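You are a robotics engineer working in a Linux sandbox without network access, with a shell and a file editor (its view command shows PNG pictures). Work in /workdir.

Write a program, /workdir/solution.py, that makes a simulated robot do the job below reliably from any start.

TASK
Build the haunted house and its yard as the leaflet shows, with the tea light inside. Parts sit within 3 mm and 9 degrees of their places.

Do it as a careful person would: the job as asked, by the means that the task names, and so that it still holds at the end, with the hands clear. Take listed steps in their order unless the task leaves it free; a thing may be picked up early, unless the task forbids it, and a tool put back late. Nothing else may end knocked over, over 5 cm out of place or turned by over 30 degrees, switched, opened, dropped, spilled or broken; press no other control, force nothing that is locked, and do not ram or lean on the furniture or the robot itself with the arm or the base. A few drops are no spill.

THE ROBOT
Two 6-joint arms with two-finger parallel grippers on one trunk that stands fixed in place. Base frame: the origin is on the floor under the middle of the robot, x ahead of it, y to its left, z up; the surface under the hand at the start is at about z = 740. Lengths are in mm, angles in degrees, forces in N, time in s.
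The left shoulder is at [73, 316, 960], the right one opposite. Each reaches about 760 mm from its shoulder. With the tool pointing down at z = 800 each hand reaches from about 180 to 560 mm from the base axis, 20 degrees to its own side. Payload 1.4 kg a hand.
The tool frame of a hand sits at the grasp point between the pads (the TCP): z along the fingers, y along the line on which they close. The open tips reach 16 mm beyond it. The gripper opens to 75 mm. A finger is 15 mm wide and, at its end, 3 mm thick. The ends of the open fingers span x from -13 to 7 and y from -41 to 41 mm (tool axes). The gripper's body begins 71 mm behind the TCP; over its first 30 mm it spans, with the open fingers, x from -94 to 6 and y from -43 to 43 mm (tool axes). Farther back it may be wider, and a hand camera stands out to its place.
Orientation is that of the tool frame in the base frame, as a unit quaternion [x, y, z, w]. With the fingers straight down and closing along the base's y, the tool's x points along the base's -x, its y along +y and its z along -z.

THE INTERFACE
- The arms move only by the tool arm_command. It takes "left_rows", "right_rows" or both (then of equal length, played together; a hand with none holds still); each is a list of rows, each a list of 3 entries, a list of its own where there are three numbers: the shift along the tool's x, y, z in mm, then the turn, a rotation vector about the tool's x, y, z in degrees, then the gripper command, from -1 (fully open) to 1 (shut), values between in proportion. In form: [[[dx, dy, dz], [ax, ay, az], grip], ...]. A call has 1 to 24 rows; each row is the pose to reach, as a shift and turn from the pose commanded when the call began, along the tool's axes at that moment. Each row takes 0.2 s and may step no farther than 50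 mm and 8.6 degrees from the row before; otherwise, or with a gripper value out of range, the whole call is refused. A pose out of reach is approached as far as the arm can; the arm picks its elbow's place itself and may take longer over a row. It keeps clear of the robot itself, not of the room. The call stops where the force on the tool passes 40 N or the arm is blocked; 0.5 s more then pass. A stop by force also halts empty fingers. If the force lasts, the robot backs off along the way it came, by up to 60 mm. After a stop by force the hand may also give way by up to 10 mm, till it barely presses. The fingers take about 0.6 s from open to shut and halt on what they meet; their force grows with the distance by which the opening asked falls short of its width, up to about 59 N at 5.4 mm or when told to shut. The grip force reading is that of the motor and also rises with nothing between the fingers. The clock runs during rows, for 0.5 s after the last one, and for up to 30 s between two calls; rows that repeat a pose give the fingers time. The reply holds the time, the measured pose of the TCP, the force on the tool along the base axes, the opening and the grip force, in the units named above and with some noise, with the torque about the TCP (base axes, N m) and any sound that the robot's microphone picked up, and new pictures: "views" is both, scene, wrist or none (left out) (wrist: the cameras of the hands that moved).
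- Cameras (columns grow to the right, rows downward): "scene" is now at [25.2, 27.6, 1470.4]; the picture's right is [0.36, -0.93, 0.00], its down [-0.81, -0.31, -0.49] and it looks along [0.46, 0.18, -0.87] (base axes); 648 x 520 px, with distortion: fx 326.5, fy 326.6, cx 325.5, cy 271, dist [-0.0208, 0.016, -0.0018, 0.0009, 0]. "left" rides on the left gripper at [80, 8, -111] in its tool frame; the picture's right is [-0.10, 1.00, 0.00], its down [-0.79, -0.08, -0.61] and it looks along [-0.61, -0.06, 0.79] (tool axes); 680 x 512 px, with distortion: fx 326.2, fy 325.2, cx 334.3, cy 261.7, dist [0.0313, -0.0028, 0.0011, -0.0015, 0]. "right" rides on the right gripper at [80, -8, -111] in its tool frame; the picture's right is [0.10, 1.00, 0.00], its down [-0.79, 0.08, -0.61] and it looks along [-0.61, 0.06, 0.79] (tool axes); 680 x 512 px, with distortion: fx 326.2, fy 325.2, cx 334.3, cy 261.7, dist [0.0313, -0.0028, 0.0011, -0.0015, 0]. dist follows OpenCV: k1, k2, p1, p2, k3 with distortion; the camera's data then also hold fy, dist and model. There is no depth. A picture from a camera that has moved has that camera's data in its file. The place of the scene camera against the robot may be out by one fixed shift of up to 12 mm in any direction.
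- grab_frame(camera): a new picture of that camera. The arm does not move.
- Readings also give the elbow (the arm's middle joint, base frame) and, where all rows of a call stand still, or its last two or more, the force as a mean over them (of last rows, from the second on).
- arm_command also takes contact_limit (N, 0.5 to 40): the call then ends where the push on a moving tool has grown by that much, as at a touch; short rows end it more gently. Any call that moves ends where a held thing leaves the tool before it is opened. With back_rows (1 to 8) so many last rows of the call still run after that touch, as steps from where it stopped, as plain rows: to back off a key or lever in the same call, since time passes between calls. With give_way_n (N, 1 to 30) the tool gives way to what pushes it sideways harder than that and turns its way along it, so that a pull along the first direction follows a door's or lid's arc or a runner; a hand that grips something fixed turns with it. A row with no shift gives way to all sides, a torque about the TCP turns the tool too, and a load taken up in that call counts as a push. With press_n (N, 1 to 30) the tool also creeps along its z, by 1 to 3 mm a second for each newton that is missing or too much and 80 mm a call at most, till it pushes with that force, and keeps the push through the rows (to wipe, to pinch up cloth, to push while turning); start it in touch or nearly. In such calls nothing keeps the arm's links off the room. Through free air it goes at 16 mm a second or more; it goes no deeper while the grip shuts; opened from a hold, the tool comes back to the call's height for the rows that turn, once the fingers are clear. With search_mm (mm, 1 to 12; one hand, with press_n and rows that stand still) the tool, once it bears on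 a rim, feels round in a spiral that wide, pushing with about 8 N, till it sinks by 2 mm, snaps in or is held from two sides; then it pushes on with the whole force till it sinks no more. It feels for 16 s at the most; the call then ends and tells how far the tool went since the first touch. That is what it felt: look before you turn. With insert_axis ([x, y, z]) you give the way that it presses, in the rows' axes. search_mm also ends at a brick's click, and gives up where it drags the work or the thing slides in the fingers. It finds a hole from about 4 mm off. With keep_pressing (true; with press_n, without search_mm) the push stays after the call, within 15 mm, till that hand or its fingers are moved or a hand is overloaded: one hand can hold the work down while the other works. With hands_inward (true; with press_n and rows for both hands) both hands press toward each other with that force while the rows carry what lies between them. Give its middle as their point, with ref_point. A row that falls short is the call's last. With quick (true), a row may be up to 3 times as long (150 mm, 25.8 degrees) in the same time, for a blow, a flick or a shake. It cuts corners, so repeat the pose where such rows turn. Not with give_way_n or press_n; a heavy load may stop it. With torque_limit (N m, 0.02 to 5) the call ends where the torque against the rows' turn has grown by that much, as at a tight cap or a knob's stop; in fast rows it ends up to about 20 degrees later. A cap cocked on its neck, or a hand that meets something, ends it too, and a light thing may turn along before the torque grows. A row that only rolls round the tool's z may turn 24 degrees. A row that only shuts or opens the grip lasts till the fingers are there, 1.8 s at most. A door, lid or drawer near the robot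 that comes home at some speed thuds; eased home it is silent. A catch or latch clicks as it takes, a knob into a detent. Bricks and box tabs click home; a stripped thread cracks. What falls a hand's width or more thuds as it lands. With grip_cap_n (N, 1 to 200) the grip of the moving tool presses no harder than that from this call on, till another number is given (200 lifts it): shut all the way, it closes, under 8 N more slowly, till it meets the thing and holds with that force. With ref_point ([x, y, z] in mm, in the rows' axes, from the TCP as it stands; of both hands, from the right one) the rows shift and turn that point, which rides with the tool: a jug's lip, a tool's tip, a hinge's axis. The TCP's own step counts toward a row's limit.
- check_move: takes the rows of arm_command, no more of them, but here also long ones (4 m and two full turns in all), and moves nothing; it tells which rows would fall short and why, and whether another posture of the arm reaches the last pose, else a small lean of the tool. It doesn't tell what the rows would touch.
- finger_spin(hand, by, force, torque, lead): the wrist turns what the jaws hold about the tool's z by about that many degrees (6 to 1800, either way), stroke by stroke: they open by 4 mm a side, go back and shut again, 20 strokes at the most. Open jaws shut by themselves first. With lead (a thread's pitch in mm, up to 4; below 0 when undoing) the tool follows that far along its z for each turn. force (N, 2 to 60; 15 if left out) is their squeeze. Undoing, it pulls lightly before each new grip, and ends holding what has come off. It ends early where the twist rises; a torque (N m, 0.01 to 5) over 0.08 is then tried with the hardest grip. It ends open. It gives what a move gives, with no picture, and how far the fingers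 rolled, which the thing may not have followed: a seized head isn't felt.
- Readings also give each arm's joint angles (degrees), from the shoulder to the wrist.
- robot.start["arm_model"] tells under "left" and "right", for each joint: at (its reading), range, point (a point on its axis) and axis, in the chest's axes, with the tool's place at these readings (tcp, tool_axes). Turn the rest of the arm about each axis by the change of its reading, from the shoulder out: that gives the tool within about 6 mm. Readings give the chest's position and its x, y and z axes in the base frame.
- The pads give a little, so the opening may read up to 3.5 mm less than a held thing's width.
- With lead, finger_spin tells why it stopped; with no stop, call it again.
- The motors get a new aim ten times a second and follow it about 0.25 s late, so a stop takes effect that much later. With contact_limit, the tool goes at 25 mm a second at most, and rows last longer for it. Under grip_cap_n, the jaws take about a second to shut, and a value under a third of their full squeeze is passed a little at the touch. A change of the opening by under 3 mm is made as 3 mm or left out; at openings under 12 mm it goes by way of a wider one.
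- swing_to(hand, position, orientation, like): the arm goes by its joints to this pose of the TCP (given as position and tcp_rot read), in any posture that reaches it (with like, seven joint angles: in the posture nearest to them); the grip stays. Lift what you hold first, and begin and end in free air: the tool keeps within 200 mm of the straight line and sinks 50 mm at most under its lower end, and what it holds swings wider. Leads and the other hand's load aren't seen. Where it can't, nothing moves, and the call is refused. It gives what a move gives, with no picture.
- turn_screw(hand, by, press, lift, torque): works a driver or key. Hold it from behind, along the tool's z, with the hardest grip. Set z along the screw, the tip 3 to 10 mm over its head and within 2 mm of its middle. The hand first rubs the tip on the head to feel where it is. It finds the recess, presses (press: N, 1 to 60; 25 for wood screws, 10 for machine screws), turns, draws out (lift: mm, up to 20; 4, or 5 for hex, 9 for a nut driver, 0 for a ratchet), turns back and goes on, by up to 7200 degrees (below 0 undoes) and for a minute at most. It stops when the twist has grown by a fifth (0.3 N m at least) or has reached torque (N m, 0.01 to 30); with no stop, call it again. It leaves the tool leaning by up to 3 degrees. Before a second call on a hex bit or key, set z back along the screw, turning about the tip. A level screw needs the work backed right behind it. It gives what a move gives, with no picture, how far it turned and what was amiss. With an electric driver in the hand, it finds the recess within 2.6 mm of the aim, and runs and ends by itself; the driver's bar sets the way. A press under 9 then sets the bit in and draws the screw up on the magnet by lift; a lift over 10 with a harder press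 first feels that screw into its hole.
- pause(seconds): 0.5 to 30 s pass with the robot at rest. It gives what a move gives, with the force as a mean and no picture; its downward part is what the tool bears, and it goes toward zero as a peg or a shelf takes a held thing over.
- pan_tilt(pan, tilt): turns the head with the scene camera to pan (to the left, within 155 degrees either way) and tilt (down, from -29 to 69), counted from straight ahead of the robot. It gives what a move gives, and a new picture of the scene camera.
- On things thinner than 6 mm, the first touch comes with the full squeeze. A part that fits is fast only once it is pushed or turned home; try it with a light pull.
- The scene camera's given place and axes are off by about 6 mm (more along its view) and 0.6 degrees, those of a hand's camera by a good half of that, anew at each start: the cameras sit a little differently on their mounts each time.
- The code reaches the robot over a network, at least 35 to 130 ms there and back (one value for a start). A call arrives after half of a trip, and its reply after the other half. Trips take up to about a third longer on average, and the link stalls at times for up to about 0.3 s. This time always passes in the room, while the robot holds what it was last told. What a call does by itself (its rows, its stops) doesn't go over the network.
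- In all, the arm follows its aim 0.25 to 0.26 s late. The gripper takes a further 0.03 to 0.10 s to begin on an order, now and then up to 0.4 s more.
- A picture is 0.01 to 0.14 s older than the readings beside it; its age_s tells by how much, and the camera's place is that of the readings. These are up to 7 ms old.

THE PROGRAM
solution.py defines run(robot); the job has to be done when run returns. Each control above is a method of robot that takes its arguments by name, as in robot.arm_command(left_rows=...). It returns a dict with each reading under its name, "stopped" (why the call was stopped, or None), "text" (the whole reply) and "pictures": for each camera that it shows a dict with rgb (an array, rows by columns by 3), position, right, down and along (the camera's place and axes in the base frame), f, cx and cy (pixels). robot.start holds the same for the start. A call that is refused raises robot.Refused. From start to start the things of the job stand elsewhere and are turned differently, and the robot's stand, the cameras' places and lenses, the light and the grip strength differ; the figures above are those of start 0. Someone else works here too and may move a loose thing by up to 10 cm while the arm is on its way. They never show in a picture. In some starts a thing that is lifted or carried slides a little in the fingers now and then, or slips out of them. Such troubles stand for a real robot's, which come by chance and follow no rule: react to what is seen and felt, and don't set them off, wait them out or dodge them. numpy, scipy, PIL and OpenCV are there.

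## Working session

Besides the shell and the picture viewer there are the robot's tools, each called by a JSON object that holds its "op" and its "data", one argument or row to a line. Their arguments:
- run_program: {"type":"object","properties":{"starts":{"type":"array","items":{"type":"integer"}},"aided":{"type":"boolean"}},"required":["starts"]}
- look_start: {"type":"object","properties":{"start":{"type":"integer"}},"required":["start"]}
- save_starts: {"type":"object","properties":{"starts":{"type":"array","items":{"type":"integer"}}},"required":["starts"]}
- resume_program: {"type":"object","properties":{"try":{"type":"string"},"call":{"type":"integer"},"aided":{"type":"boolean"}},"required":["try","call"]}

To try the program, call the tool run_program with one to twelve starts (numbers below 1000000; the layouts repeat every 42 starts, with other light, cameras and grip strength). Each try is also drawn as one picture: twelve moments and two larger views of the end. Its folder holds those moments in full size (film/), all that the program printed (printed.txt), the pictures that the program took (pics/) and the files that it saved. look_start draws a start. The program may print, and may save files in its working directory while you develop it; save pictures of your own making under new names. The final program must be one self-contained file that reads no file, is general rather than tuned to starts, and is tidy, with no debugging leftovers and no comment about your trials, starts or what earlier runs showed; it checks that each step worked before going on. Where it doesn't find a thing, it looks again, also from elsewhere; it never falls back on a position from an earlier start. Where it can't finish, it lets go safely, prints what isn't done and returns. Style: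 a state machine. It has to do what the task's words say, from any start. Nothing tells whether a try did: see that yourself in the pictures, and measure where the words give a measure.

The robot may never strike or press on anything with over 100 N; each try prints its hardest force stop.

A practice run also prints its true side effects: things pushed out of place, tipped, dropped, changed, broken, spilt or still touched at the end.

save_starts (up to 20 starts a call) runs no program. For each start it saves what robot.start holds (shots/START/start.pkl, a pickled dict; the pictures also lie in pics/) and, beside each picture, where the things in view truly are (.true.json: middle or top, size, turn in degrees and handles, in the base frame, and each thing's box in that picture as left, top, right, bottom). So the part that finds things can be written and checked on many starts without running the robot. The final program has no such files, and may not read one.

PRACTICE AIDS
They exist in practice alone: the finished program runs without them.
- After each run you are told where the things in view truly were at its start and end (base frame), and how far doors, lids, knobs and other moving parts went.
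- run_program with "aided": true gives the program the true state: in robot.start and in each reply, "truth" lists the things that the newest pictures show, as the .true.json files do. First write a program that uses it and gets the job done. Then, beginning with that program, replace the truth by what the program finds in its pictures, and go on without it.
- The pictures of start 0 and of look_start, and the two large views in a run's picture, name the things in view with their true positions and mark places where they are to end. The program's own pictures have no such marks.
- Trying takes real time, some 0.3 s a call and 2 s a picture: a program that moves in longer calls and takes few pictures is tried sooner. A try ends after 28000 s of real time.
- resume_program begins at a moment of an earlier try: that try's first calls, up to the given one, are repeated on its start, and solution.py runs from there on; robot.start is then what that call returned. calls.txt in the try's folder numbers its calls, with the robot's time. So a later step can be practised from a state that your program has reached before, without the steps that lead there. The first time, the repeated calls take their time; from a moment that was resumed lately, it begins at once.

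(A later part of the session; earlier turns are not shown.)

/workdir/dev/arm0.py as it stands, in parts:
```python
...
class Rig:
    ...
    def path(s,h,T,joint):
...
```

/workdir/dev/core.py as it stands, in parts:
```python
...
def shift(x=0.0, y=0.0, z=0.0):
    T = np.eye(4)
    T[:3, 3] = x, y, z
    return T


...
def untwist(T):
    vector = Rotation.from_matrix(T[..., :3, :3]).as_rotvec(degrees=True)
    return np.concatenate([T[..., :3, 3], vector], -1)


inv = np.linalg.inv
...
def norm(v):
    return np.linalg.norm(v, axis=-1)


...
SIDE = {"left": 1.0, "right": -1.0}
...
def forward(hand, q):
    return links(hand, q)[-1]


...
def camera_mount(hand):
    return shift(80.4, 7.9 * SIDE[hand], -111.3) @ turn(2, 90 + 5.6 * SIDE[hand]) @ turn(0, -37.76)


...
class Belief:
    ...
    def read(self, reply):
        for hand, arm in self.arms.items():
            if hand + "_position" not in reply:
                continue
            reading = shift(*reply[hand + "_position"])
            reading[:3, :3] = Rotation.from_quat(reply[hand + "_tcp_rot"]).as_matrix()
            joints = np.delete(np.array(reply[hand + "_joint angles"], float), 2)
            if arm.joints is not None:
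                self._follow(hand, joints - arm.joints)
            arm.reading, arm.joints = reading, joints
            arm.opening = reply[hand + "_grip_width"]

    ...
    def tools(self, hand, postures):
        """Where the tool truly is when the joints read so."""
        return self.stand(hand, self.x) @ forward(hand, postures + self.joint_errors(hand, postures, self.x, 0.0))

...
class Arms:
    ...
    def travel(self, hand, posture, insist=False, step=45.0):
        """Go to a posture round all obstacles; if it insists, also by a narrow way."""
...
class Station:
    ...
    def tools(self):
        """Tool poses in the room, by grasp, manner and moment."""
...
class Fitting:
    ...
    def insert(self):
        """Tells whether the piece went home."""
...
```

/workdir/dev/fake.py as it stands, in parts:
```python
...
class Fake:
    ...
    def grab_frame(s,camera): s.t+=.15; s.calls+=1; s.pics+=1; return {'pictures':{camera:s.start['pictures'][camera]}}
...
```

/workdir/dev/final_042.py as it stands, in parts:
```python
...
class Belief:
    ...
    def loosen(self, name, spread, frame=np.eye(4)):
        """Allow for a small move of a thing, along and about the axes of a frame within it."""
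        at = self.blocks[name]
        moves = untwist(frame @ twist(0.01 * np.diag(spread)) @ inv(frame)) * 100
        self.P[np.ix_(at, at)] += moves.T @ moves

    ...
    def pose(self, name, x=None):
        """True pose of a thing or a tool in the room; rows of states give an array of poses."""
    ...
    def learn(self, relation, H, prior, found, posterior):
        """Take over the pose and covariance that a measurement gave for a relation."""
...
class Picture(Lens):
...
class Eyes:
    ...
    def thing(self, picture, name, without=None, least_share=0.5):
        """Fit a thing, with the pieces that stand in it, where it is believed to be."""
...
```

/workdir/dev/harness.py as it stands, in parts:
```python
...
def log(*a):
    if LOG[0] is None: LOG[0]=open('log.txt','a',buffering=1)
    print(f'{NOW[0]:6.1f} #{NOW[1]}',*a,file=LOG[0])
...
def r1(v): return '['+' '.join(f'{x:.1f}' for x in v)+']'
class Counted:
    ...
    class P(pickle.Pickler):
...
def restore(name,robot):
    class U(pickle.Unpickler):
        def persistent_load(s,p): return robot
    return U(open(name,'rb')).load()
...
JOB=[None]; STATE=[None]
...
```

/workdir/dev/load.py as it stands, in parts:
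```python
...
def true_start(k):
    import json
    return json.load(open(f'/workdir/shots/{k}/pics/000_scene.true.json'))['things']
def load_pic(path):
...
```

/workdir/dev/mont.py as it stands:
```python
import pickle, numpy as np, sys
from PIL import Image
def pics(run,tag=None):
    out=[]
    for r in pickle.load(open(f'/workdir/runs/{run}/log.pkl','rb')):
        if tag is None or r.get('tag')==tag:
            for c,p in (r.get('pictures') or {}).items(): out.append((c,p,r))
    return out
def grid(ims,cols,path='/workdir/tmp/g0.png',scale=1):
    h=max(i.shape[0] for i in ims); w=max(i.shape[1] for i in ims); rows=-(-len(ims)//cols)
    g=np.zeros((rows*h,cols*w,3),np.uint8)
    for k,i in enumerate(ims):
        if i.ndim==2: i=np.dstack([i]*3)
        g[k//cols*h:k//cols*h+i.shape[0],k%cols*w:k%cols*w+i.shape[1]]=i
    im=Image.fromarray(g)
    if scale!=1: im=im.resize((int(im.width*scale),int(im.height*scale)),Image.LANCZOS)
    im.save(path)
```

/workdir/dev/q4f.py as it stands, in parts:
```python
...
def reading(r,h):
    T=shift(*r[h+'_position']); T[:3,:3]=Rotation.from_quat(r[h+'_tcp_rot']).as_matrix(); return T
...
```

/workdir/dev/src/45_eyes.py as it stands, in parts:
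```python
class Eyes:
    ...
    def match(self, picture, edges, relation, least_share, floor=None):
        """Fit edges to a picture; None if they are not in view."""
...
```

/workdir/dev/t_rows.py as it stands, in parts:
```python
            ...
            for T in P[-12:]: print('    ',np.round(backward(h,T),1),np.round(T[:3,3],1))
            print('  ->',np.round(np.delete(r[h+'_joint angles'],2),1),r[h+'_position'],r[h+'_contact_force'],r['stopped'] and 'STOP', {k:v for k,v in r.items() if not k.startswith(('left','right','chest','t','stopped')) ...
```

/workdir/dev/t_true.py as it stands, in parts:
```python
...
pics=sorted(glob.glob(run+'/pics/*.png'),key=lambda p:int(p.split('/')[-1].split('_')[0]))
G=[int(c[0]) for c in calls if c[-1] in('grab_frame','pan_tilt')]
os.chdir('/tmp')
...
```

```bash
cd /workdir/dev; cat > t_wrist.py <<'EOF'
import sys,glob,re
import harness
from harness import *
rows=[]
for run in sorted(glob.glob('/workdir/runs/0[34]*_start*')):
    try:
        L={n:(k,kw,r) for n,k,kw,r in pickle.load(open(run+'/calls.pkl','rb'))}
        if len(L)<300: continue
        class U(pickle.Unpickler):
            def persistent_load(s,p): return None
            def find_class(s,m,n):
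                try: return super().find_class(m,n)
                except Exception: return type(n,(),{'__init__':lambda s,*a:None})
        J,_,_=U(open(sorted(glob.glob(run+'/ck_*.pkl'))[-1],'rb')).load(); b=J.belief
        Z={h:b.x[b.blocks[h,'zero']] for h in SIDE}
    except Exception as e: continue
    Q={}; cur={}
    for n in sorted(L):
        for h in SIDE:
            if h+'_joint angles' in L[n][2]: cur[h]=np.delete(L[n][2][h+'_joint angles'],2)
        Q[n]=dict(cur)
    seen=set()
    for l in open(run+'/log.txt'):
        m=re.match(r'\s*[\d.]+ #(\d+)\s+\(([lr]) (left rack|right rack|base): sh ([\d.]+) am (\d+) su (\d+) d \[(.*)\]',l)
        if m and int(m[1])>40:
            h={'l':'left','r':'right'}[m[2]]; n=int(m[1])
            if (n,h) in seen or h not in Q.get(n,{}): continue
            seen.add((n,h)); rows.append((run.split('/')[-1],n,h,m[3],float(m[4]),int(m[6]),Q[n][h],Z[h],np.array(m[7].split(),float)))
pickle.dump(rows,open('/tmp/wrist.pkl','wb'))
print(len(rows))
for r in sorted(rows,key=lambda r:-r[6][3])[:70]: print(r[0][4:],r[1],r[2][0],r[3][:6],'sh',r[4],'su',r[5],np.round(r[6]).astype(int),'z',np.round(r[7][1:4],1),'d',r[8][:3])
EOF
python3 t_wrist.py
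```

```text
18747
start630 199 l left r sh 0.08 su 11 [ -15   65   28   89   98 -108] z [-0.8  1.2 -6.3] d [ 1.1 -4.4  0.8]
start661 199 l left r sh 0.77 su 26 [ -1  62  28  89  81 -90] z [-0.3  0.8 -2.5] d [ 0.3 -5.2 -0.6]
start422 215 l left r sh 0.86 su 3 [ -18   61   30   88   91 -111] z [-0.1  0.8  0. ] d [-0.   0.   0.7]
start336 316 l left r sh 0.82 su 16 [-30  56  41  88  90  57] z [-0.7  1.4 -6.5] d [-0.5  3.   0.3]
start535 187 l left r sh 0.74 su 19 [ -1  61  30  88  81 -91] z [ 1.1 -0.  -2.6] d [1.5 2.7 1.2]
start373 125 l left r sh 0.83 su 11 [-14  62  30  87  88  82] z [-0.4  0.8  1.2] d [1.  1.3 0.6]
start367 181 l left r sh 0.83 su 5 [ -1  60  31  87  80 -90] z [-0.1  0.3 -2.4] d [-1.6  0.3 -0. ]
start630 189 l left r sh 0.09 su 4 [ -11   66   30   87  109 -104] z [-0.8  1.2 -6.3] d [-0.  -2.6  0.7]
start423 238 l left r sh 0.62 su 2 [-23  57  38  87  70 -96] z [ 0.5  0.1 -1.7] d [-0.2 -0.7  0.6]
start449 349 l left r sh 0.79 su 9 [  3  54  42  87  90 -90] z [ 0.4  0.6 -3.2] d [0.9 1.7 0.1]
start632 183 l left r sh 0.89 su 1 [ -18   59   34   86   91 -110] z [ 0.2  0.8 -0. ] d [-0.5 -0.2  0.1]
start630 401 l left r sh 1.0 su 11 [ -15   41   65   86   71 -108] z [-0.8  1.2 -6.3] d [ 1.6 -1.9  0.6]
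start429 121 l left r sh 0.89 su 15 [-10  63  42  86  51  78] z [ 0.5  0.8 -1.1] d [ 0.8 -1.8  1.4]
start535 392 l left r sh 0.87 su 4 [ 17  46  56  86 110 109] z [ 1.1 -0.  -2.6] d [-0.8 -1.3  0.6]
start377 131 l left r sh 0.8 su 2 [  3  62  29  86  88 -89] z [ 0.6  1.  -0.2] d [ 0.5 -0.   0.3]
start372 151 l left r sh 0.82 su 18 [-5 55 41 86 93 80] z [ 0.4  0.6 -1.4] d [ 2.8  1.7 -0.5]
start476 231 l left r sh 0.68 su 4 [-11  59  32  86  69 -84] z [ 0.9  0.1 -1.1] d [ 0.6 -0.9  0.5]
start538 173 l left r sh 0.81 su 4 [-12  56  40  86  81 -96] z [ 0.7 -0.1 -2.5] d [ 0.  -0.6  0.8]
start556 157 l left r sh 0.89 su 3 [ -5  67  22  86 110 -88] z [ 0.4 -0.2  1.1] d [-0.6  1.1  0.4]
start671 133 l left r sh 0.83 su 4 [  3  61  30  86  88 -90] z [ 1.2  0.5 -0.3] d [0.1 0.9 0.1]
start630 194 l left r sh 0.07 su 2 [ -15   62   32   86   99 -108] z [-0.8  1.2 -6.3] d [-0.2  2.  -0.3]
start450 139 l left r sh 0.83 su 18 [-19  58  45  85  63  68] z [-0.4  0.2  0.6] d [ 1.  -0.4  1.4]
start548 217 l left r sh 0.87 su 3 [ -18   59   35   85   90 -110] z [ 0.9 -0.   0.1] d [-0.4 -1.5  0.2]
start336 348 l left r sh 0.83 su 5 [ -14   40   66   85   71 -108] z [-0.7  1.4 -6.5] d [ 1.4 -0.6  0.2]
start429 135 l left r sh 0.64 su 2 [ 10  55  39  85  80 -79] z [ 0.5  0.8 -1.1] d [-0.4  0.4  0. ]
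start449 148 l left r sh 0.85 su 8 [  3  54  44  85  90 -90] z [-0.5  0.8 -3.1] d [1.  1.7 0.3]
start632 233 l base sh 0.86 su 3 [ 0 56 38 85 63 88] z [ 0.2  0.8 -0. ] d [ 0.7 -0.   0.5]
start336 211 l base sh 0.92 su 2 [ 1 41 59 85 75 91] z [-0.7  1.4 -6.5] d [ 0.4 -0.3  0.4]
start454 192 l left r sh 0.74 su 8 [-12  62  36  85  82 -96] z [ 0.8 -0.5 -2.4] d [-0.7  0.7  0.8]
start432 152 l left r sh 0.88 su 9 [ -7  56  40  85  90 -97] z [ 0.9  0.7 -1.6] d [-2.  -0.3 -0.3]
start449 441 l left r sh 0.73 su 11 [ -17   60   39   85   80 -111] z [ 0.4  0.6 -3.2] d [0.3 1.3 0.6]
start652 150 l left r sh 0.83 su 16 [-16  61  31  85  90  84] z [0.1 0.  0.9] d [2.7 0.3 0.4]
start432 110 l left r sh 0.82 su 10 [-5 55 42 85 81 84] z [ 0.9  0.7 -1.6] d [2.3 0.1 0.4]
start558 144 l left r sh 0.89 su 8 [ -7  55  41  85  90 -97] z [ 1.   0.1 -1.5] d [-2.2 -0.3 -0.1]
start352 142 l left r sh 0.9 su 7 [-14  60  42  85  60  69] z [ 0.3  0.4 -0.3] d [ 0.6 -2.5  0.1]
start630 143 l left r sh 0.64 su 23 [  -7   60   40   85   80 -100] z [-0.8  1.2 -6.3] d [ 0.7  4.4 -1.1]
start491 136 l left r sh 0.82 su 3 [  3  54  44  85  90 -90] z [ 0.   0.3 -3.2] d [0.6 1.3 0.1]
start504 212 l base sh 0.93 su 4 [ 2 40 63 85 75 84] z [-0.3  0.8 -6.3] d [1.3 0.2 0.4]
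start630 249 l base sh 0.89 su 1 [ 1 41 60 85 75 90] z [-0.8  1.2 -6.3] d [-0.5  0.   0.1]
start473 540 r base sh 0.62 su 4 [36 70 27 84 87 18] z [ 0.3  1.1 -2. ] d [-0.8  1.  -0.1]
start491 198 l left r sh 0.85 su 3 [ -17   59   40   84   79 -111] z [ 0.   0.3 -3.2] d [-0.2 -0.   0.4]
start630 181 l left r sh 0.05 su 4 [ -15   68   28   84   99 -107] z [-0.8  1.2 -6.3] d [-0.6 -1.7  0.1]
start549 265 l base sh 0.82 su 4 [ 25  56  36  84  81 -58] z [ 1.  -0.1 -1.8] d [-1.   0.4 -0.5]
start392 213 l left r sh 0.65 su 4 [ -9  61  31  84  69 -83] z [ 1.2 -0.3 -1.1] d [ 0.4 -0.3  0.9]
start548 188 l base sh 0.74 su 15 [  2  64  29  84  41 -90] z [ 0.9 -0.   0.1] d [-0.9  1.5 -0.6]
start630 157 l base sh 0.88 su 11 [ 14  51  48  84  80 -77] z [-0.8  1.2 -6.3] d [-0.5  0.8  0.4]
start449 211 l left r sh 0.84 su 1 [ -17   59   41   84   80 -111] z [-0.5  0.8 -3.1] d [0.1 0.3 0.1]
start515 546 r base sh 0.67 su 20 [36 70 28 84 88 19] z [ 0.1  1.2 -1.8] d [-3.3 -1.  -1.3]
start661 519 l base sh 0.78 su 6 [  67   60   53   84   95 -111] z [-0.3  0.8 -2.5] d [-1.   1.6  0.1]
start562 120 l left r sh 0.91 su 9 [-14  59  44  84  59  68] z [-0.5  0.8 -0.4] d [ 1.1 -1.6  1.6]
start428 157 l left r sh 0.84 su 9 [ -5  56  38  84  79 -96] z [ 0.5 -0.1  2.6] d [-1.8  1.   0.3]
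start425 421 r base sh 0.65 su 10 [  69   69   40   84  103 -112] z [ 1.4 -0.4 -2.9] d [-1.   0.8  0.4]
start445 154 l left r sh 0.81 su 4 [ 22  51  47  84  90 -69] z [-0.   0.7 -1.8] d [1.1 0.3 0.1]
start444 136 l left r sh 0.79 su 4 [ -3  54  42  83 100  90] z [-0.   0.3 -0.5] d [0.9 0.9 0.1]
start661 147 l left r sh 0.79 su 15 [  9  60  32  83  72 -80] z [-0.3  0.8 -2.5] d [2.6 1.4 0.4]
start367 607 l base sh 0.75 su 2 [55 67 31 83 90 56] z [-0.1  0.3 -2.4] d [-0.6 -0.8  0.2]
start551 647 l base sh 0.68 su 2 [15 58 44 83 88 17] z [-0.   0.5 -3.5] d [ 0.8 -0.5  0.3]
start558 110 l left r sh 0.85 su 17 [-5 54 45 83 80 84] z [ 1.   0.1 -1.5] d [1.9 0.4 1. ]
start480 246 l left r sh 0.67 su 4 [ -9  59  34  83  82 -95] z [ 0.8 -0.2  2.4] d [0.8 0.9 0.4]
start422 266 l base sh 0.85 su 2 [ 0 54 42 83 63 88] z [-0.1  0.8  0. ] d [-0.8 -0.3 -0.2]
start661 528 l base sh 0.79 su 0 [  67   62   53   83   96 -111] z [-0.3  0.8 -2.5] d [0.1 0.2 0.5]
start661 531 l base sh 0.79 su 1 [  67   62   52   83   95 -111] z [-0.3  0.8 -2.5] d [-0.6 -0.7 -0.2]
start632 160 l base sh 0.73 su 3 [  2  63  32  82  41 -90] z [ 0.2  0.8 -0. ] d [-0.6  0.2 -0.2]
start519 144 l left r sh 0.8 su 14 [  -8   60   42   82   88 -100] z [-0.8  0.2 -4.2] d [-0.7  2.4  0.4]
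start541 117 l left r sh 0.84 su 2 [ -4  55  41  82  88 -87] z [-0.4  0.7  1. ] d [-0.3 -0.5 -0.5]
start448 169 l base sh 0.84 su 5 [ 40  49  52  82  99 -53] z [-0.5  0.5  1.8] d [-1.8 -0.2  0. ]
start635 77 l left r sh 0.85 su 2 [-37  52  62  82  74  45] z [ 0.   0.2 -3.5] d [0.1 0.7 0.6]
start661 523 l base sh 0.81 su 1 [  67   61   54   82   95 -111] z [-0.3  0.8 -2.5] d [ 0.3 -0.4  0.4]
start421 248 l base sh 0.87 su 8 [20 46 62 82 86 98] z [ 0.9  0.5 -2.7] d [-0.3 -1.4  0.8]
start519 215 l base sh 0.87 su 10 [14 42 68 82 84 98] z [-0.8  0.2 -4.2] d [ 0.  -2.6  0.9]
```

```bash
cd /workdir/dev; cat > t_drift.py <<'EOF'
"""t_drift.py RUNGLOB : the camera's given place against the last reading"""
import sys,glob,json
from load import *
rows=[]
for run in sorted(glob.glob('/workdir/runs/'+sys.argv[1])):
    try: L=pickle.load(open(run+'/calls.pkl','rb'))
    except Exception: continue
    js=sorted(glob.glob(run+'/pics/*.json'),key=lambda p:int(p.split('/')[-1].split('_')[0])); js=[j for j in js if not j.endswith('true.json')]
    G=[n for n,k,kw,r in L if k in('grab_frame','pan_tilt')]
    if len(js)<len(G) or len(L)<100: continue
    cur={}; M={}
    for n,k,kw,r in L:
        if k=='grab_frame' and kw['camera'] in cur:
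            h=kw['camera']; f=js[G.index(n)-len(G)]
            if h not in f: break
            d=json.load(open(f)); u,_,v=np.linalg.svd(np.array([d['right'],d['down'],d['along']],float).T); T=shift(*d['position']); T[:3,:3]=u@v
            D=untwist(inv(cur[h][0]@camera_mount(h))@T); M.setdefault(h,[]).append((run.split('/')[-1],n,h,D,cur[h][1],sorted(r) if n<0 else ''))
        for h in SIDE:
            if h+'_position' in r:
                T=shift(*r[h+'_position']); T[:3,:3]=Rotation.from_quat(r[h+'_tcp_rot']).as_matrix(); cur[h]=(T,np.delete(r[h+'_joint angles'],2))
    for h,m in M.items():
        med=np.median([x[3] for x in m],0); rows+=[(x[0],x[1],x[2],x[3]-med,x[4]) for x in m]
print(len(rows)); S=np.array([norm(r[3][:3]) for r in rows]); print('pct',np.percentile(S,[50,90,99,99.9]))
for i in np.argsort(-S)[:25]: r=rows[i]; print(r[0],r[1],r[2],np.round(r[3],1),np.round(r[4]).astype(int))
EOF
python3 t_drift.py '047_*'; python3 - <<'EOF'
import pickle
L={n:(k,kw,r) for n,k,kw,r in pickle.load(open('/workdir/runs/047_start630/calls.pkl','rb'))}
print(L[181][2]); print(L[180][2]['t'])
EOF
cat ../runs/047_start630/pics/$(ls ../runs/047_start630/pics | grep left.json | sed -n 30p)
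```

```text
2741
pct [0.7  1.74 2.76 3.4 ]
047_start652 152 left [ 6.9 -8.7 10.1  0.   2.   1.4] [-16  62  46  68  89  85]
047_start648 178 left [ 1.4  3.2 -3.5  0.   0.5  0.6] [  4  60  32  81  72 -81]
047_start640 54 right [ 2.2  2.   1.9  0.  -0.2  0. ] [ 42  52  77  51  89 108]
047_start630 199 left [ 0.9 -1.7  2.7 -0.1 -0.4 -0.2] [ -15   65   28   89   98 -108]
047_start661 543 right [ 0.8 -2.1 -2.2 -0.1  0.  -0.2] [ 0 68 44 64 89 89]
047_start640 355 right [ 2.7  1.6 -0.5 -0.  -0.1 -0.1] [ 5 51 95 73 17 98]
047_start671 558 right [ 1.8 -1.6  2.1  0.1  0.1  0.2] [ 12  64  51  61  88 -76]
047_start640 359 right [ 2.6  1.7 -0.4 -0.  -0.1 -0.1] [ 5 51 95 73 17 98]
047_start640 371 right [ 2.6  1.7 -0.5 -0.  -0.1 -0.1] [ 5 51 96 73 17 99]
047_start640 329 right [-0.1  1.7  2.6 -0.  -0.1 -0.1] [ 63  11 137 -31 121 110]
047_start632 133 right [ 1.6  2.7  0.1  0.1  0.1 -0. ] [ 6 53 82 73 18 77]
047_start640 377 right [ 2.6  1.6 -0.5 -0.  -0.1 -0.1] [ 5 51 96 73 17 99]
047_start640 374 right [ 2.5  1.6 -0.6 -0.  -0.1 -0.1] [ 5 51 96 73 17 99]
047_start632 143 right [ 1.8  2.5  0.2  0.  -0.   0. ] [ 6 53 82 73 18 77]
047_start632 148 right [ 1.8  2.5  0.2  0.  -0.   0. ] [ 6 53 82 73 18 77]
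047_start632 140 right [ 1.8  2.5  0.2 -0.   0.   0.1] [ 6 53 82 73 18 77]
047_start632 137 right [ 1.8  2.5  0.2 -0.   0.   0.1] [ 6 53 82 73 18 77]
047_start640 50 right [ 2.2  1.5  1.4  0.1 -0.1 -0.1] [ 42  50  76  54  90 108]
047_start640 365 right [ 2.4  1.8 -0.4  0.  -0.  -0. ] [ 5 51 95 73 17 98]
047_start638 510 right [-2.4 -1.5 -0.9 -0.1 -0.   0.1] [ -6  34 150 -42  23  66]
047_start632 26 right [ 1.7  1.   2.1  0.1 -0.1 -0. ] [ 11  24 117  39  98  98]
047_start640 382 right [ 2.4  1.4 -0.6 -0.1 -0.   0. ] [ 5 51 96 73 17 99]
047_start632 275 right [-0.1  2.4  1.5  0.  -0.  -0. ] [40 34 96 -8 71 98]
047_start632 127 right [1.3 2.5 0.6 0.1 0.  0.1] [ 6 53 82 73 18 77]
047_start632 270 right [-0.   2.4  1.5  0.  -0.  -0. ] [40 34 96 -8 71 98]
{'stopped': None, 'taken': ''}
320.1
{"position": [564.3, 473.4, 909.8], "right": [0.9913, -0.1296, -0.0202], "down": [-0.0699, -0.6526, 0.7545], "along": [-0.1111, -0.7466, -0.656], "f": 326.2, "cx": 334.3, "cy": 261.7, "fy": 325.2, "dist": [0.0313, -0.0028, 0.0011, -0.0015, 0], "model": "radial", "age_s": 0.04}
```

```bash
cd /workdir/dev; cat > ../solution.py <<'EOF'
import sys; sys.path.insert(0,'/workdir/dev')
from harness import *
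def run(robot):
    R=Counted(robot); J,state,R.n=restore('/workdir/runs/047_start630/ck_0187.pkl',R); J.belief.read(robot.start); JOB[0]=J
    b,h=J.belief,'left'; out=[]
    for k,w in enumerate((68,75,80,84,87)):
        for e in (62,52,46,42,38,34,31)[::(1,-1)[k%2]]:
            S=np.arange(20,80,.25); Q=np.array([[-12,s,e,w,100,-105] for s in S],float); z=b.tools(h,Q)[:,2,3]
            q=Q[np.argmin(abs(z-915))]
            try: J.arms.travel(h,q)
            except Trouble as t: print(e,w,t); continue
            p1=robot.grab_frame(camera=h)['pictures'][h]; r1=R.last
            p2=None
            if e in(31,38): r2=robot.pause(seconds=1.0); p2=(robot.grab_frame(camera=h)['pictures'][h],{a:c for a,c in r2.items() if a not in('pictures','text')})
            out.append((q,{a:c for a,c in r1.items() if a not in('pictures','text')},p1,p2))
    pickle.dump(out,open('grid.pkl','wb'))
EOF
```

```text
(no output)
```

{"op": "resume_program", "data": {
  "try": "047_start630",
  "call": 187
}}

```text
start 630: the program ran to its end; ended at 398 s after 90 calls; force stops 0; side effects: none; picture: runs/048_start630/film.png
truly, at the start (base frame, mm): yard base middle [504.0, 149.0, 746.0], turned -89.0 degrees; side wall middle [386.0, 512.0, 783.0], turned -90.0 degrees; side wall middle [385.0, 376.0, 783.0], turned -90.0 degrees; window gable middle [545.0, 375.0, 805.0], turned -90.0 degrees; door gable middle [546.0, 511.0, 805.0], turned -90.0 degrees; chimney ridge middle [321.0, 499.0, 775.0], turned -90.0 degrees; bat cutout middle [320.0, 365.0, 765.0], turned -90.0 degrees; forked tree middle [461.0, 503.0, 800.0], turned -90.0 degrees; tall tree middle [460.0, 383.0, 805.0], turned -90.0 degrees; gravestone cutout middle [465.0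, -10.0, 768.0], turned -90.0 degrees; gravestone cutout middle [465.0, -145.0, 768.0], turned -90.0 degrees; ghost cutout middle [465.0, -80.0, 777.0], turned -90.0 degrees; yard pumpkin middle [465.0, -213.0, 770.0], turned -90.0 degrees; picket fence middle [535.0, -55.0, 767.0], turned -90.0 degrees; picket fence middle [535.0, -175.0, 767.0], turned -90.0 degrees; roof board middle [310.0, -11.0, 763.0], turned 175.0 degrees
truly, at the end (base frame, mm): yard base middle [415.0, 166.0, 746.0], turned -89.0 degrees; side wall middle [456.0, 244.0, 783.0], turned -179.0 degrees; side wall middle [457.0, 160.0, 783.0], turned 1.0 degrees; window gable middle [499.0, 203.0, 806.0], turned -89.0 degrees; door gable middle [543.0, 508.0, 805.0], turned -91.0 degrees; chimney ridge middle [318.0, 500.0, 775.0], turned -91.0 degrees; bat cutout middle [315.0, 365.0, 765.0], turned -91.0 degrees; forked tree middle [458.0, 502.0, 800.0], turned -91.0 degrees; tall tree middle [456.0, 382.0, 805.0], turned -91.0 degrees; gravestone cutout middle [465.0, -10.0, 768.0], turned -90.0 degrees; gravestone cutout middle [465.0, -145.0, 768.0], turned -90.0 degrees; ghost cutout middle [465.0, -80.0, 777.0], turned -90.0 degrees; yard pumpkin middle [465.0, -213.0, 770.0], turned -90.0 degrees; picket fence middle [535.0, -55.0, 767.0], turned -90.0 degrees; picket fence middle [535.0, -175.0, 767.0], turned -90.0 degrees; roof board middle [310.0, -11.0, 763.0], turned 175.0 degrees
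```

```bash
cd /workdir/dev; cp final_042.py ../solution.py; cat > t_grid.py <<'EOF'
import sys,glob
import harness
from harness import *
harness.log=lambda *a:None
os.chdir('/tmp')
J,_,n0=restore('/workdir/runs/047_start630/ck_0187.pkl',None); b=J.belief; h='left'; name='left rack'
x0,P0=b.x.copy(),b.P.copy(); at=b.blocks[h,'wobble']
def fit_one(data,r):
    b.x,b.P=x0.copy(),P0.copy(); b.read(r); pic=Picture(h,data); res=[]; T0=b.pose(h); x1,P1=b.x.copy(),b.P.copy()
    for d in (0,-3,-6,-9,-12):
        b.x,b.P=x1.copy(),P1.copy(); b.x[at[2]]+=d; b.loosen((h,'wobble'),[.5,.7,2,1.5,1,1])
        fit=J.eyes.thing(pic,name)
        if fit is not None:
            fit.found=True; b.learn(*fit.lesson,fit.pose,fit.covariance); res.append((round(fit.share,2),b.x[at].copy(),b.pose(h)[:3,3]-T0[:3,3]))
            if fit.share>0.8: break
    s,w,d=max(res,key=lambda r:r[0]); return f'sh {s:.2f} pitch {w[1:4].sum():5.1f} dx {r1(d)}'
for q,r,p1,p2 in pickle.load(open('/workdir/runs/048_start630/grid.pkl','rb')):
    qr=np.delete(r[h+'_joint angles'],2)
    print(np.round(q[1:4]).astype(int),'read',np.round(qr[1:4],1),'F',np.round(r[h+'_contact_force']).astype(int),fit_one(p1,r),'|',fit_one(*p2) if p2 else '')
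EOF
python3 t_grid.py
```

```text
[44 62 68] read [43.5 62.9 68.3] F [-3 -1  0] sh 0.91 pitch   0.1 dx [1.0 0.3 -0.8] | 
[50 52 68] read [49.4 53.5 68.5] F [-4 -1  0] sh 0.86 pitch  -0.1 dx [0.0 0.4 -0.9] | 
[54 46 68] read [52.9 47.6 68. ] F [-3 -1 -1] sh 0.88 pitch  -0.0 dx [-0.7 0.3 -1.4] | 
[56 42 68] read [55.9 42.4 68.4] F [-2  0  0] sh 0.82 pitch  -0.1 dx [-1.5 0.5 -1.5] | 
[59 38 68] read [58.6 37.6 69. ] F [-2  0  0] sh 0.83 pitch   0.1 dx [-2.8 0.9 -1.7] | sh 0.82 pitch   0.1 dx [-2.8 0.9 -1.7]
[61 34 68] read [60.4 34.9 67.8] F [0 1 1] sh 0.85 pitch   0.2 dx [-3.8 1.0 -2.1] | 
[63 31 68] read [63.3 29.2 69.5] F [4 2 3] sh 0.75 pitch   0.7 dx [-5.4 2.8 -3.9] | sh 0.68 pitch   0.9 dx [-6.2 3.1 -4.9]
[62 31 75] read [63.2 29.  76.1] F [12  2  1] sh 0.46 pitch   1.9 dx [-7.7 3.7 -6.8] | sh 0.47 pitch   2.0 dx [-8.8 2.6 -7.2]
[60 34 75] read [61.1 33.4 75.7] F [-9 -1 -2] sh 0.69 pitch   0.8 dx [-6.4 0.6 -4.8] | 
[58 38 75] read [57.7 39.6 74.5] F [-10  -1  -3] sh 0.69 pitch   1.0 dx [-6.9 -0.7 -7.4] | sh 0.74 pitch   0.1 dx [-3.1 -0.0 -2.7]
[56 42 75] read [55.9 42.4 74.6] F [-2 -1 -1] sh 0.84 pitch  -0.0 dx [-1.4 -0.3 -1.9] | 
[53 46 75] read [53.8 45.5 74.8] F [3 0 0] sh 0.87 pitch   0.1 dx [-0.6 -0.2 -1.3] | 
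[50 52 75] read [49.7 52.1 74.3] F [13  2  2] sh 0.90 pitch   0.1 dx [0.2 -0.1 -1.0] | 
[44 62 75] read [43.7 62.4 74.1] F [1 1 1] sh 0.93 pitch  -0.3 dx [0.1 1.0 1.0] | 
[44 62 80] read [43.6 62.  79.8] F [ 0 -1 -1] sh 0.88 pitch  -0.0 dx [0.8 0.5 -0.6] | 
[49 52 80] read [49.1 51.7 80.6] F [3 0 1] sh 0.92 pitch   0.1 dx [-0.2 0.3 -1.2] | 
[53 46 80] read [52.6 45.7 81.2] F [-4 -1 -1] sh 0.90 pitch  -0.1 dx [-1.0 0.1 -1.6] | 
[55 42 80] read [55.3 40.6 81.5] F [-1  1  0] sh 0.88 pitch   0.0 dx [-1.7 -0.1 -2.2] | 
[57 38 80] read [57.8 36.3 81.6] F [2 1 0] sh 0.85 pitch   0.1 dx [-2.8 0.1 -2.7] | sh 0.85 pitch   0.0 dx [-2.8 0.1 -2.8]
[60 34 80] read [59.4 33.9 80.5] F [9 2 2] sh 0.48 pitch   1.3 dx [-4.6 -0.7 -5.7] | 
[61 31 80] read [61.7 29.5 81.2] F [2 1 1] sh 0.55 pitch   1.7 dx [-6.1 1.7 -6.2] | sh 0.54 pitch   1.8 dx [-6.1 1.3 -6.5]
[61 31 84] read [62.2 28.3 85.5] F [6 2 1] sh 0.59 pitch   1.2 dx [-3.3 -0.9 -7.5] | sh 0.50 pitch   1.9 dx [-6.0 -2.7 -2.4]
[59 34 84] read [59.1 35.4 83.6] F [-11  -2  -4] sh 0.85 pitch   1.0 dx [-7.7 -0.5 -7.9] | 
[57 38 84] read [57.2 38.1 83.7] F [-1  0 -1] sh 0.90 pitch   0.1 dx [-2.9 -0.3 -2.8] | sh 0.89 pitch   0.0 dx [-2.7 -0.2 -2.8]
[55 42 84] read [55.4 42.  83.7] F [-1 -1 -1] sh 0.91 pitch   0.1 dx [-1.6 -0.3 -1.9] | 
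[52 46 84] read [53.1 45.5 83.8] F [2 0 0] sh 0.91 pitch  -0.0 dx [-0.6 -0.0 -1.4] | 
[49 52 84] read [49.2 52.3 83.7] F [-2  0 -1] sh 0.93 pitch  -0.0 dx [-0.0 0.3 -1.2] | 
[43 62 84] read [43.5 61.8 83.8] F [-3  0  0] sh 0.88 pitch  -0.6 dx [0.8 1.0 0.5] | 
[44 62 87] read [43.5 61.9 87. ] F [-1  0 -1] sh 0.91 pitch  -0.2 dx [1.5 0.5 -0.7] | 
[49 52 87] read [48.7 51.9 87.6] F [7 0 1] sh 0.90 pitch  -0.0 dx [0.1 0.3 -1.3] | 
[52 46 87] read [51.8 46.3 87. ] F [1 0 1] sh 0.92 pitch  -0.0 dx [-0.6 -0.0 -1.6] | 
[54 42 87] read [54.2 41.9 87.6] F [-1  0  0] sh 0.89 pitch   0.0 dx [-1.4 -0.1 -1.8] | 
[57 38 87] read [56.7 37.5 87.6] F [2 0 2] sh 0.91 pitch   0.1 dx [-2.5 0.3 -2.4] | sh 0.91 pitch   0.1 dx [-2.5 0.3 -2.5]
[59 34 87] read [59.2 33.1 87.9] F [8 1 3] sh 0.89 pitch   0.3 dx [-3.7 0.4 -4.0] | 
[60 31 87] read [60.8 29.7 87.6] F [8 1 2] sh 0.75 pitch   0.7 dx [-5.2 1.6 -6.8] | sh 0.74 pitch   0.7 dx [-5.3 1.6 -6.3]
```

```bash
cd /workdir/dev; python3 - <<'EOF'
import pickle,numpy as np
R=pickle.load(open('/tmp/wrist.pkl','rb'))
R=[r for r in R if r[3]!='base']
E=np.array([r[6][2] for r in R]); D=np.array([np.linalg.norm(r[8][:3]) for r in R]); S=np.array([r[4] for r in R])
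for a,b in zip([15,28,31,34,37,40,44,50,60,80],[28,31,34,37,40,44,50,60,80,180]):
    m=(E>=a)&(E<b); print(a,b,m.sum(),'d',np.round(np.percentile(D[m],[50,90,100]),1),'share',np.round(np.percentile(S[m],[0,10,50]),2))
EOF
cat >> t_grid.py <<'EOF'
EOF
cat > t_grid2.py <<'EOF'
import sys,glob
import harness
from harness import *
harness.log=lambda *a:None
os.chdir('/tmp')
J,_,n0=restore('/workdir/runs/047_start630/ck_0187.pkl',None); b=J.belief; h='left'; name='left rack'
x0,P0=b.x.copy(),b.P.copy(); ims=[]
for q,r,p1,p2 in pickle.load(open('/workdir/runs/048_start630/grid.pkl','rb')):
    if q[2]>43 or q[3] not in (75,80): continue
    b.x,b.P=x0.copy(),P0.copy(); b.read(r); pic=Picture(h,p1); T0=b.pose(h); b.loosen((h,'stand'),[15,15,15,2,2,2]); b.loosen((h,'wobble'),[.5,.7,2,1.5,1,1])
    fit=J.eyes.thing(pic,name); fit.found=True; b.learn(*fit.lesson,fit.pose,fit.covariance); T=b.pose(h); qr=np.delete(r[h+'_joint angles'],2)
    A=b.arms[h]; print(np.round(qr,1),f'sh {fit.share:.2f}',r1(T[:3,3]-T0[:3,3]),r1(T0[:3,:3]@untwist(inv(T0)@T)[3:]),'read-fk',r1(A.reading[:3,3]-forward(h,qr)[:3,3]),r1(untwist(inv(A.reading)@forward(h,qr))[3:]))
L={n:(k,kw,r) for n,k,kw,r in pickle.load(open('/workdir/runs/047_start630/calls.pkl','rb'))}
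for n in (180,188,193,198,203,207):
    b.read(L[n][2]); A=b.arms[h]; print(n,np.round(A.joints,1),'read-fk',r1(A.reading[:3,3]-forward(h,A.joints)[:3,3]),r1(untwist(inv(A.reading)@forward(h,A.joints))[3:]))
EOF
python3 t_grid2.py
```

```text
15 28 7 d [1.3 4.5 5.9] share [0.05 0.06 0.13]
28 31 28 d [2.  4.5 5.7] share [0.05 0.09 0.79]
31 34 35 d [1.5 2.5 3.7] share [0.07 0.57 0.79]
34 37 40 d [1.3 2.9 3.4] share [0.49 0.63 0.76]
37 40 53 d [1.  2.6 5. ] share [0.34 0.65 0.83]
40 44 104 d [1.1 2.3 3.6] share [0.45 0.7  0.83]
44 50 138 d [1.  2.  3.7] share [0.43 0.63 0.81]
50 60 270 d [0.9 1.7 6.4] share [0.51 0.71 0.85]
60 80 587 d [0.9 1.9 4.2] share [0.09 0.76 0.88]
80 180 1917 d [0.8 1.6 8.7] share [0.42 0.72 0.84]
[ -12.    63.2   29.    76.1  100.  -105. ] sh 0.83 [-12.7 -3.0 -4.9] [-0.0 -0.3 -0.2] read-fk [-0.1 0.2 -0.1] [-0.1 0.1 0.0]
[ -12.    61.1   33.4   75.7  100.  -105. ] sh 0.86 [-9.6 -2.3 -3.5] [-0.1 -0.3 -0.1] read-fk [-0.1 0.2 0.3] [0.1 0.0 -0.1]
[ -12.    57.7   39.6   74.5  100.  -105. ] sh 0.66 [-9.3 -0.8 -4.1] [-0.7 0.0 -0.3] read-fk [-0.0 -0.3 -0.4] [-0.0 0.0 0.1]
[ -12.    55.9   42.4   74.6  100.  -105. ] sh 0.84 [-2.2 -0.7 -1.8] [-0.1 -0.1 -0.2] read-fk [-0.1 -0.0 0.5] [0.1 0.1 0.1]
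[ -11.9   55.3   40.6   81.5  100.2 -104.8] sh 0.89 [-2.6 -0.5 -1.9] [-0.1 -0.2 0.1] read-fk [-0.2 0.1 -0.3] [-0.1 0.1 -0.1]
[ -11.9   57.8   36.3   81.6  100.2 -104.9] sh 0.86 [-4.4 -0.9 -2.3] [-0.0 -0.1 -0.1] read-fk [0.2 0.3 0.4] [0.1 0.0 0.1]
[ -11.9   59.4   33.9   80.5  100.2 -104.9] sh 0.71 [-8.5 -0.7 -5.4] [-0.2 0.1 -0.1] read-fk [0.3 -0.7 0.3] [0.0 0.1 0.0]
[ -11.9   61.7   29.5   81.2  100.2 -105. ] sh 0.69 [-10.6 -0.8 -1.1] [-0.5 -0.9 -0.2] read-fk [-0.1 0.1 -0.7] [-0.1 0.1 0.1]
180 [ -14.9   68.3   28.5   84.4   98.7 -106.8] read-fk [0.2 -0.6 -0.3] [0.0 0.0 -0.0]
188 [ -10.8   65.6   30.    86.9  109.  -104.1] read-fk [-0.6 0.2 -0.8] [-0.1 -0.1 -0.1]
193 [ -14.8   62.2   32.5   85.5   98.6 -107.6] read-fk [0.3 -0.2 -0.1] [0.0 -0.1 -0.1]
198 [ -14.8   65.4   28.4   88.7   98.5 -107.6] read-fk [0.0 0.0 -0.2] [0.1 -0.1 0.2]
203 [  -8.    60.7   41.4   77.9  118.7 -102.2] read-fk [-0.1 -0.0 -0.5] [-0.1 0.0 -0.1]
207 [  -9.2   65.3   46.    68.8  119.7 -104.3] read-fk [0.1 -0.3 0.4] [-0.0 -0.0 0.0]
```

```bash
cd /workdir/dev; ./lg 047_start648 22 44 -m -f -a | cut -c1-150 | head -70; python3 show.py 047_start648 27 30 32 39
```

```text
45#22 r base: ok sh 1.00 am 20 su 3 d [-3.3 0.6 -1.8 -0.1 0.4 0.2]
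45#22 r right rack: ok sh 0.89 am 299 su 7 d [-0.1 -0.2 1.4 -0.2 -0.3 0.0]
45#22 r left roof board: ok sh 0.77 am 231 su 0 d [-0.5 0.6 0.4 0.3 0.3 -0.1]
45#22 r left roof board: ok sh 0.77 am 232 su 0 d [-0.0 -0.0 0.9 0.2 0.2 -0.0]
49#23 r travel<gox9 w 74.9
49#24 r base: ok sh 0.89 am 385 su 2 d [1.0 -0.2 0.3 0.1 0.0 -0.2]
49#24 r left rack: ok sh 0.96 am 103 su 0 d [-0.0 -0.1 0.1 -0.0 0.0 0.0]
49#24 r right rack: ok sh 0.85 am 194 su 4 d [-0.2 0.0 0.2 -0.1 0.0 -0.1]
49#24 r right roof board: ok sh 0.80 am 258 su 0 d [0.6 -0.1 0.2 0.1 0.0 -0.1]
49#24 r right roof board: ok sh 0.80 am 258 su 0 d [-0.0 -0.0 0.7 0.1 -0.0 0.0]
53#25 r travel<gox10 w 74.9
53#26 r left rack: ok sh 1.00 am 27 su 5 d [0.5 -2.3 -3.5 -0.1 -0.3 0.2]
53#26 r right rack: ok sh 0.93 am 217 su 2 d [-0.1 -1.0 -1.0 -0.3 0.1 -0.1]
53#26 r tea light: ok sh 0.81 am 58 su 8 d [1.9 -1.4 1.7 7.7 -17.7 0.0]
53#26 at base [462.1 19.2 751.8] yaw 10.5 tilt 0.1
53#26 at left rack [480.0 289.8 752.1] yaw -89.6 tilt 0.1
53#26 at right rack [491.9 -261.8 752.1] yaw -88.8 tilt 0.1
53#26 at left roof board [422.5 -275.6 752.9] yaw -88.7 tilt 0.3
53#26 at right roof board [420.5 -183.9 752.7] yaw -88.7 tilt 0.1
53#26 at tea light [333.8 -376.4 753.9] yaw -2.5 tilt 17.4
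53#26 ARRANGE tea light cpu 15
53#26 hop tea light right grasp 4 cost 20.0 to stop base [-55.0 -62.0]
53#26 at base [462.1 19.2 751.8] yaw 10.5 tilt 0.1
53#26 at left rack [480.0 289.8 752.1] yaw -89.6 tilt 0.1
53#26 at right rack [491.9 -261.8 752.1] yaw -88.8 tilt 0.1
53#26 at left roof board [422.5 -275.6 752.9] yaw -88.7 tilt 0.3
53#26 at right roof board [420.5 -183.9 752.7] yaw -88.7 tilt 0.1
53#26 at tea light [333.8 -376.4 753.9] yaw -2.5 tilt 17.4
53#26 PICK tea light cpu 51
86#27 r travel<gox10 w 55.1
86#28 r base: ok sh 0.84 am 237 su 6 d [-0.8 1.5 1.6 0.3 0.3 -0.1]
86#28 r left rack: ok sh 0.90 am 19 su 1 d [-0.1 -0.7 -0.1 -0.0 -0.0 0.1]
86#28 r right rack: ok sh 0.93 am 280 su 2 d [0.3 -0.1 0.3 -0.0 -0.0 0.0]
86#28 r tea light: ok sh 0.79 am 59 su 6 d [-2.7 -0.2 -0.2 0.1 -7.0 -4.4]
88#29 r slide<settlex4 w 55.1
90#30 r slide<take_holdx6 w 55.1
90#31 r base: ok sh 0.81 am 152 su 2 d [-1.3 1.2 0.3 0.1 0.1 0.1]
90#31 r right rack: ok sh 0.96 am 286 su 1 d [-0.1 -0.3 0.1 -0.0 -0.0 0.0]
90#31 r tea light: NO sh 0.33 am 27 su 2 d [-0.2 0.4 -0.5 0.6 -0.2 -1.7]
91#32 r slide<settlex2 w 55.1
94#33 r jaws<take_holdx2 w 23.4
94#33 PRINT pick: the tea light is not between the fingers
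94#33 RECOVER tea light cpu 52
95#34 r relax<let_gox2 w 23.4
96#35 r jaws<let_gox2 w 47.3
98#36 r slide<withdrawx6 w 47.3
98#36 CALIBRATE tea light cpu 53
98#36 EXAMINE tea light cpu 53
98#37 strayed ['tea light'] of ['left roof board', 'right roof board', 'tea light']
100#38 r travel<gox6 w 47.3
100#39 r base: ok sh 0.81 am 191 su 6 d [-2.5 0.5 -2.2 -0.0 0.4 0.1]
100#39 r right rack: ok sh 0.86 am 346 su 2 d [-0.4 0.3 0.0 -0.0 0.0 0.0]
100#39 r tea light: ok sh 0.91 am 63 su 22 d [8.4 7.0 -5.1 5.5 -26.0 -0.1]
100#39 at base [461.8 19.4 751.7] yaw 10.6 tilt 0.1
100#39 at left rack [479.2 290.1 752.1] yaw -89.5 tilt 0.1
100#39 at right rack [492.1 -261.4 752.2] yaw -88.7 tilt 0.1
100#39 at left roof board [422.8 -275.4 752.7] yaw -88.6 tilt 0.3
100#39 at right roof board [420.5 -183.8 752.5] yaw -88.6 tilt 0.1
100#39 at tea light [341.0 -370.9 747.5] yaw -10.2 tilt 26.5
100#39 ARRANGE tea light cpu 53
100#39 hop tea light right grasp 6 cost 20.2 to stop base [-55.0 -62.0]
100#39 at base [461.8 19.4 751.7] yaw 10.6 tilt 0.1
100#39 at left rack [479.2 290.1 752.1] yaw -89.5 tilt 0.1
100#39 at right rack [492.1 -261.4 752.2] yaw -88.7 tilt 0.1
100#39 at left roof board [422.8 -275.4 752.7] yaw -88.6 tilt 0.3
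100#39 at right roof board [420.5 -183.8 752.5] yaw -88.6 tilt 0.1
100#39 at tea light [341.0 -370.9 747.5] yaw -10.2 tilt 26.5
100#39 PICK tea light cpu 54
103#40 r travel<gox5 w 55.4
103#41 r base: ok sh 0.81 am 95 su 2 d [-1.3 1.2 0.5 0.2 0.1 0.1]Traceback (most recent call last):
  File "/workdir/dev/show.py", line 13, in <module>
    G=[int(c[0]) for c in calls if c[-1] in('grab_frame','pan_tilt')]; f=pics[G.index(n)-len(G)]
                                                                              ~~~~~~~^^^
ValueError: 27 is not in list
```

```bash
cd /workdir/dev; python3 show.py 047_start648 26:tea 28:tea 31 39:tea 41:tea 44; ./lg 047_start648 40 60 -m -f -g "tea light" | cut -c1-130 | head -24
```

```text
103#41 (r tea light: sh 0.98 am 67 su 0 d [0.0 -0.1 -0.2 -0.4 -0.2 0.1])
103#41 r tea light: ok sh 0.98 am 67 su 0 d [0.0 -0.1 -0.2 -0.4 -0.2 0.1]
105#43 (r tea light: sh 0.80 am 59 su 1 d [-0.0 0.0 0.2 -0.2 -0.2 0.0])
105#43 r tea light: ok sh 0.80 am 59 su 1 d [-0.0 0.0 0.2 -0.2 -0.2 0.0]
110#46 drawn tea light True
110#46 CARRY tea light cpu 54
115#47 FIT tea light cpu 54
115#48 (r tea light: sh 0.78 am 47 su 1 d [-0.2 -0.0 0.6 -0.0 -1.4 -0.0])
115#48 r tea light: ok sh 0.78 am 47 su 1 d [-0.2 -0.0 0.6 -0.0 -1.4 -0.0]
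119#51 (r tea light: sh 0.82 am 51 su 0 d [0.1 0.0 -0.2 -0.1 -0.2 -0.0])
119#51 r tea light: ok sh 0.82 am 51 su 0 d [0.1 0.0 -0.2 -0.1 -0.2 -0.0]
119#51 GLANCE press_home tea light aim [0.0 -0.0] read [0.4 0.4 -0.6] seen [-1.1 0.5 -0.3] state [-1.1 0.5 -0.3 -0.0 -0.3 -0.1]
119#51 INSERT tea light right flat manner 0 OK 4s
119#51 RELEASE tea light cpu 55
124#54 CHECK tea light cpu 55
124#54 EXAMINE tea light cpu 55
126#57 (r tea light: sh 0.87 am 55 su 0 d [0.9 -0.9 -1.4 -2.2 -2.9 -0.0])
126#57 r tea light: ok sh 0.87 am 55 su 0 d [0.9 -0.9 -1.4 -2.2 -2.9 -0.0]
126#57 (r tea light: sh 0.89 am 57 su 2 d [-0.1 0.1 -0.9 -1.8 -2.7 0.0])
126#57 r tea light: ok sh 0.89 am 57 su 2 d [-0.1 0.1 -0.9 -1.8 -2.7 0.0]
126#57 at tea light [419.8 -51.8 751.2] yaw 100.6 tilt 3.2
126#57 ARRANGE tea light cpu 56Traceback (most recent call last):
  File "/workdir/dev/show.py", line 13, in <module>
    G=[int(c[0]) for c in calls if c[-1] in('grab_frame','pan_tilt')]; f=pics[G.index(n)-len(G)]
                                                                              ~~~~~~~^^^
ValueError: 44 is not in list
```

View /workdir/tmp/g0.png

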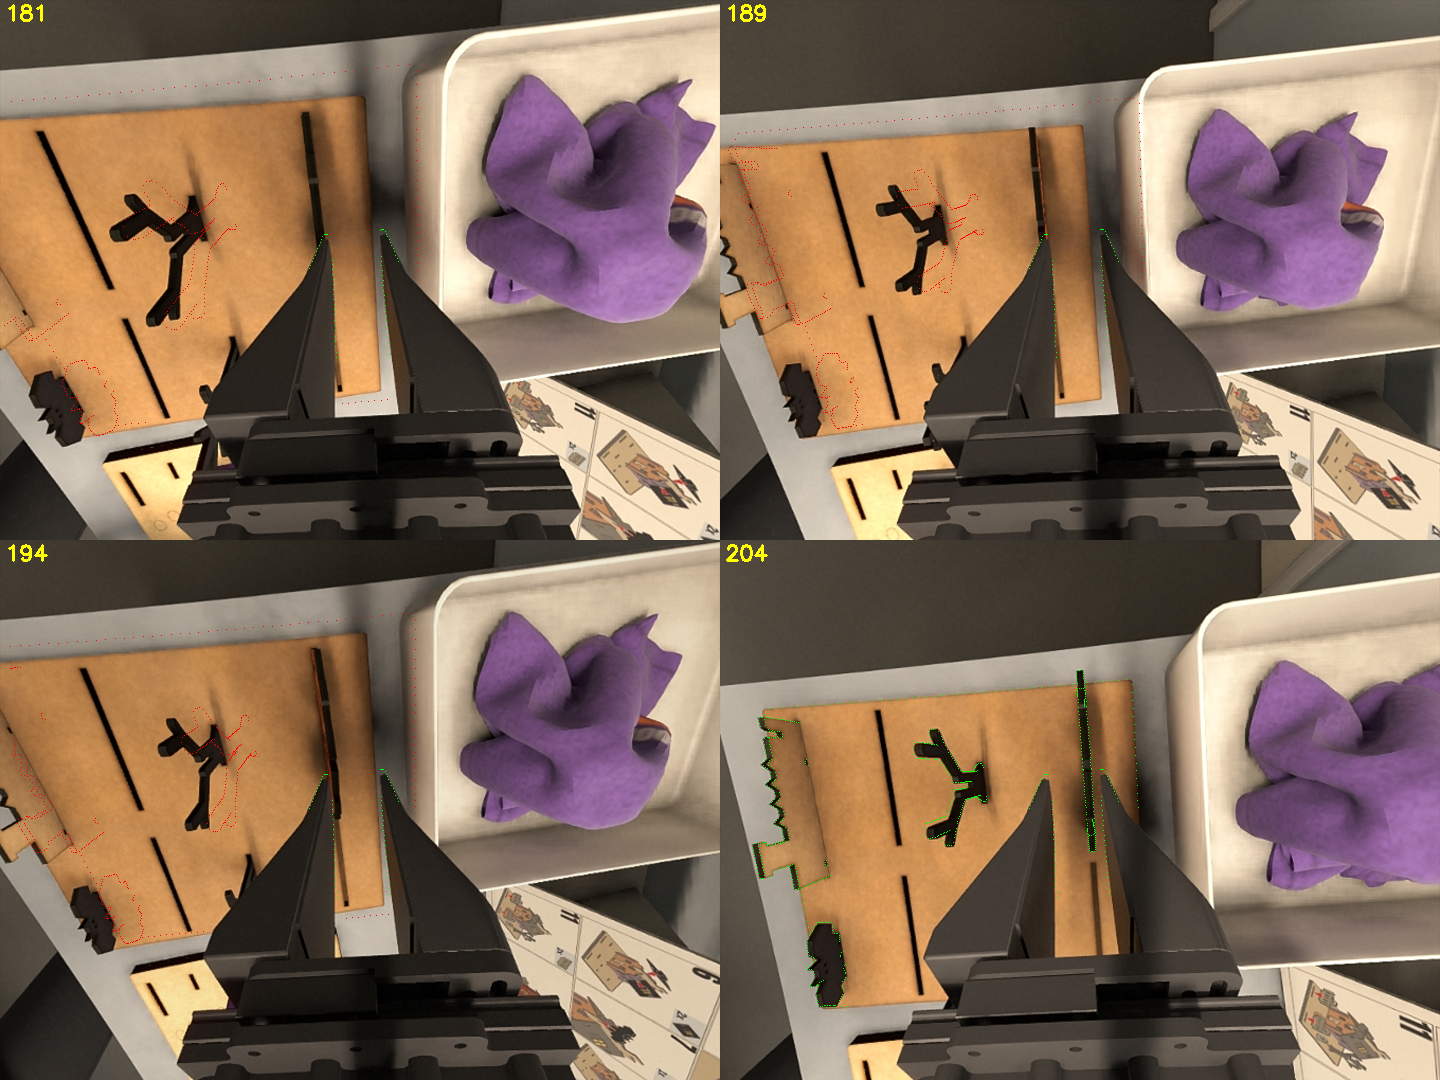

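```bash
cd /workdir/dev; python3 show.py 047_start648 26:tea 28:tea 31:tea 39:tea 41:tea 43:tea
```

```text
(no output)
```

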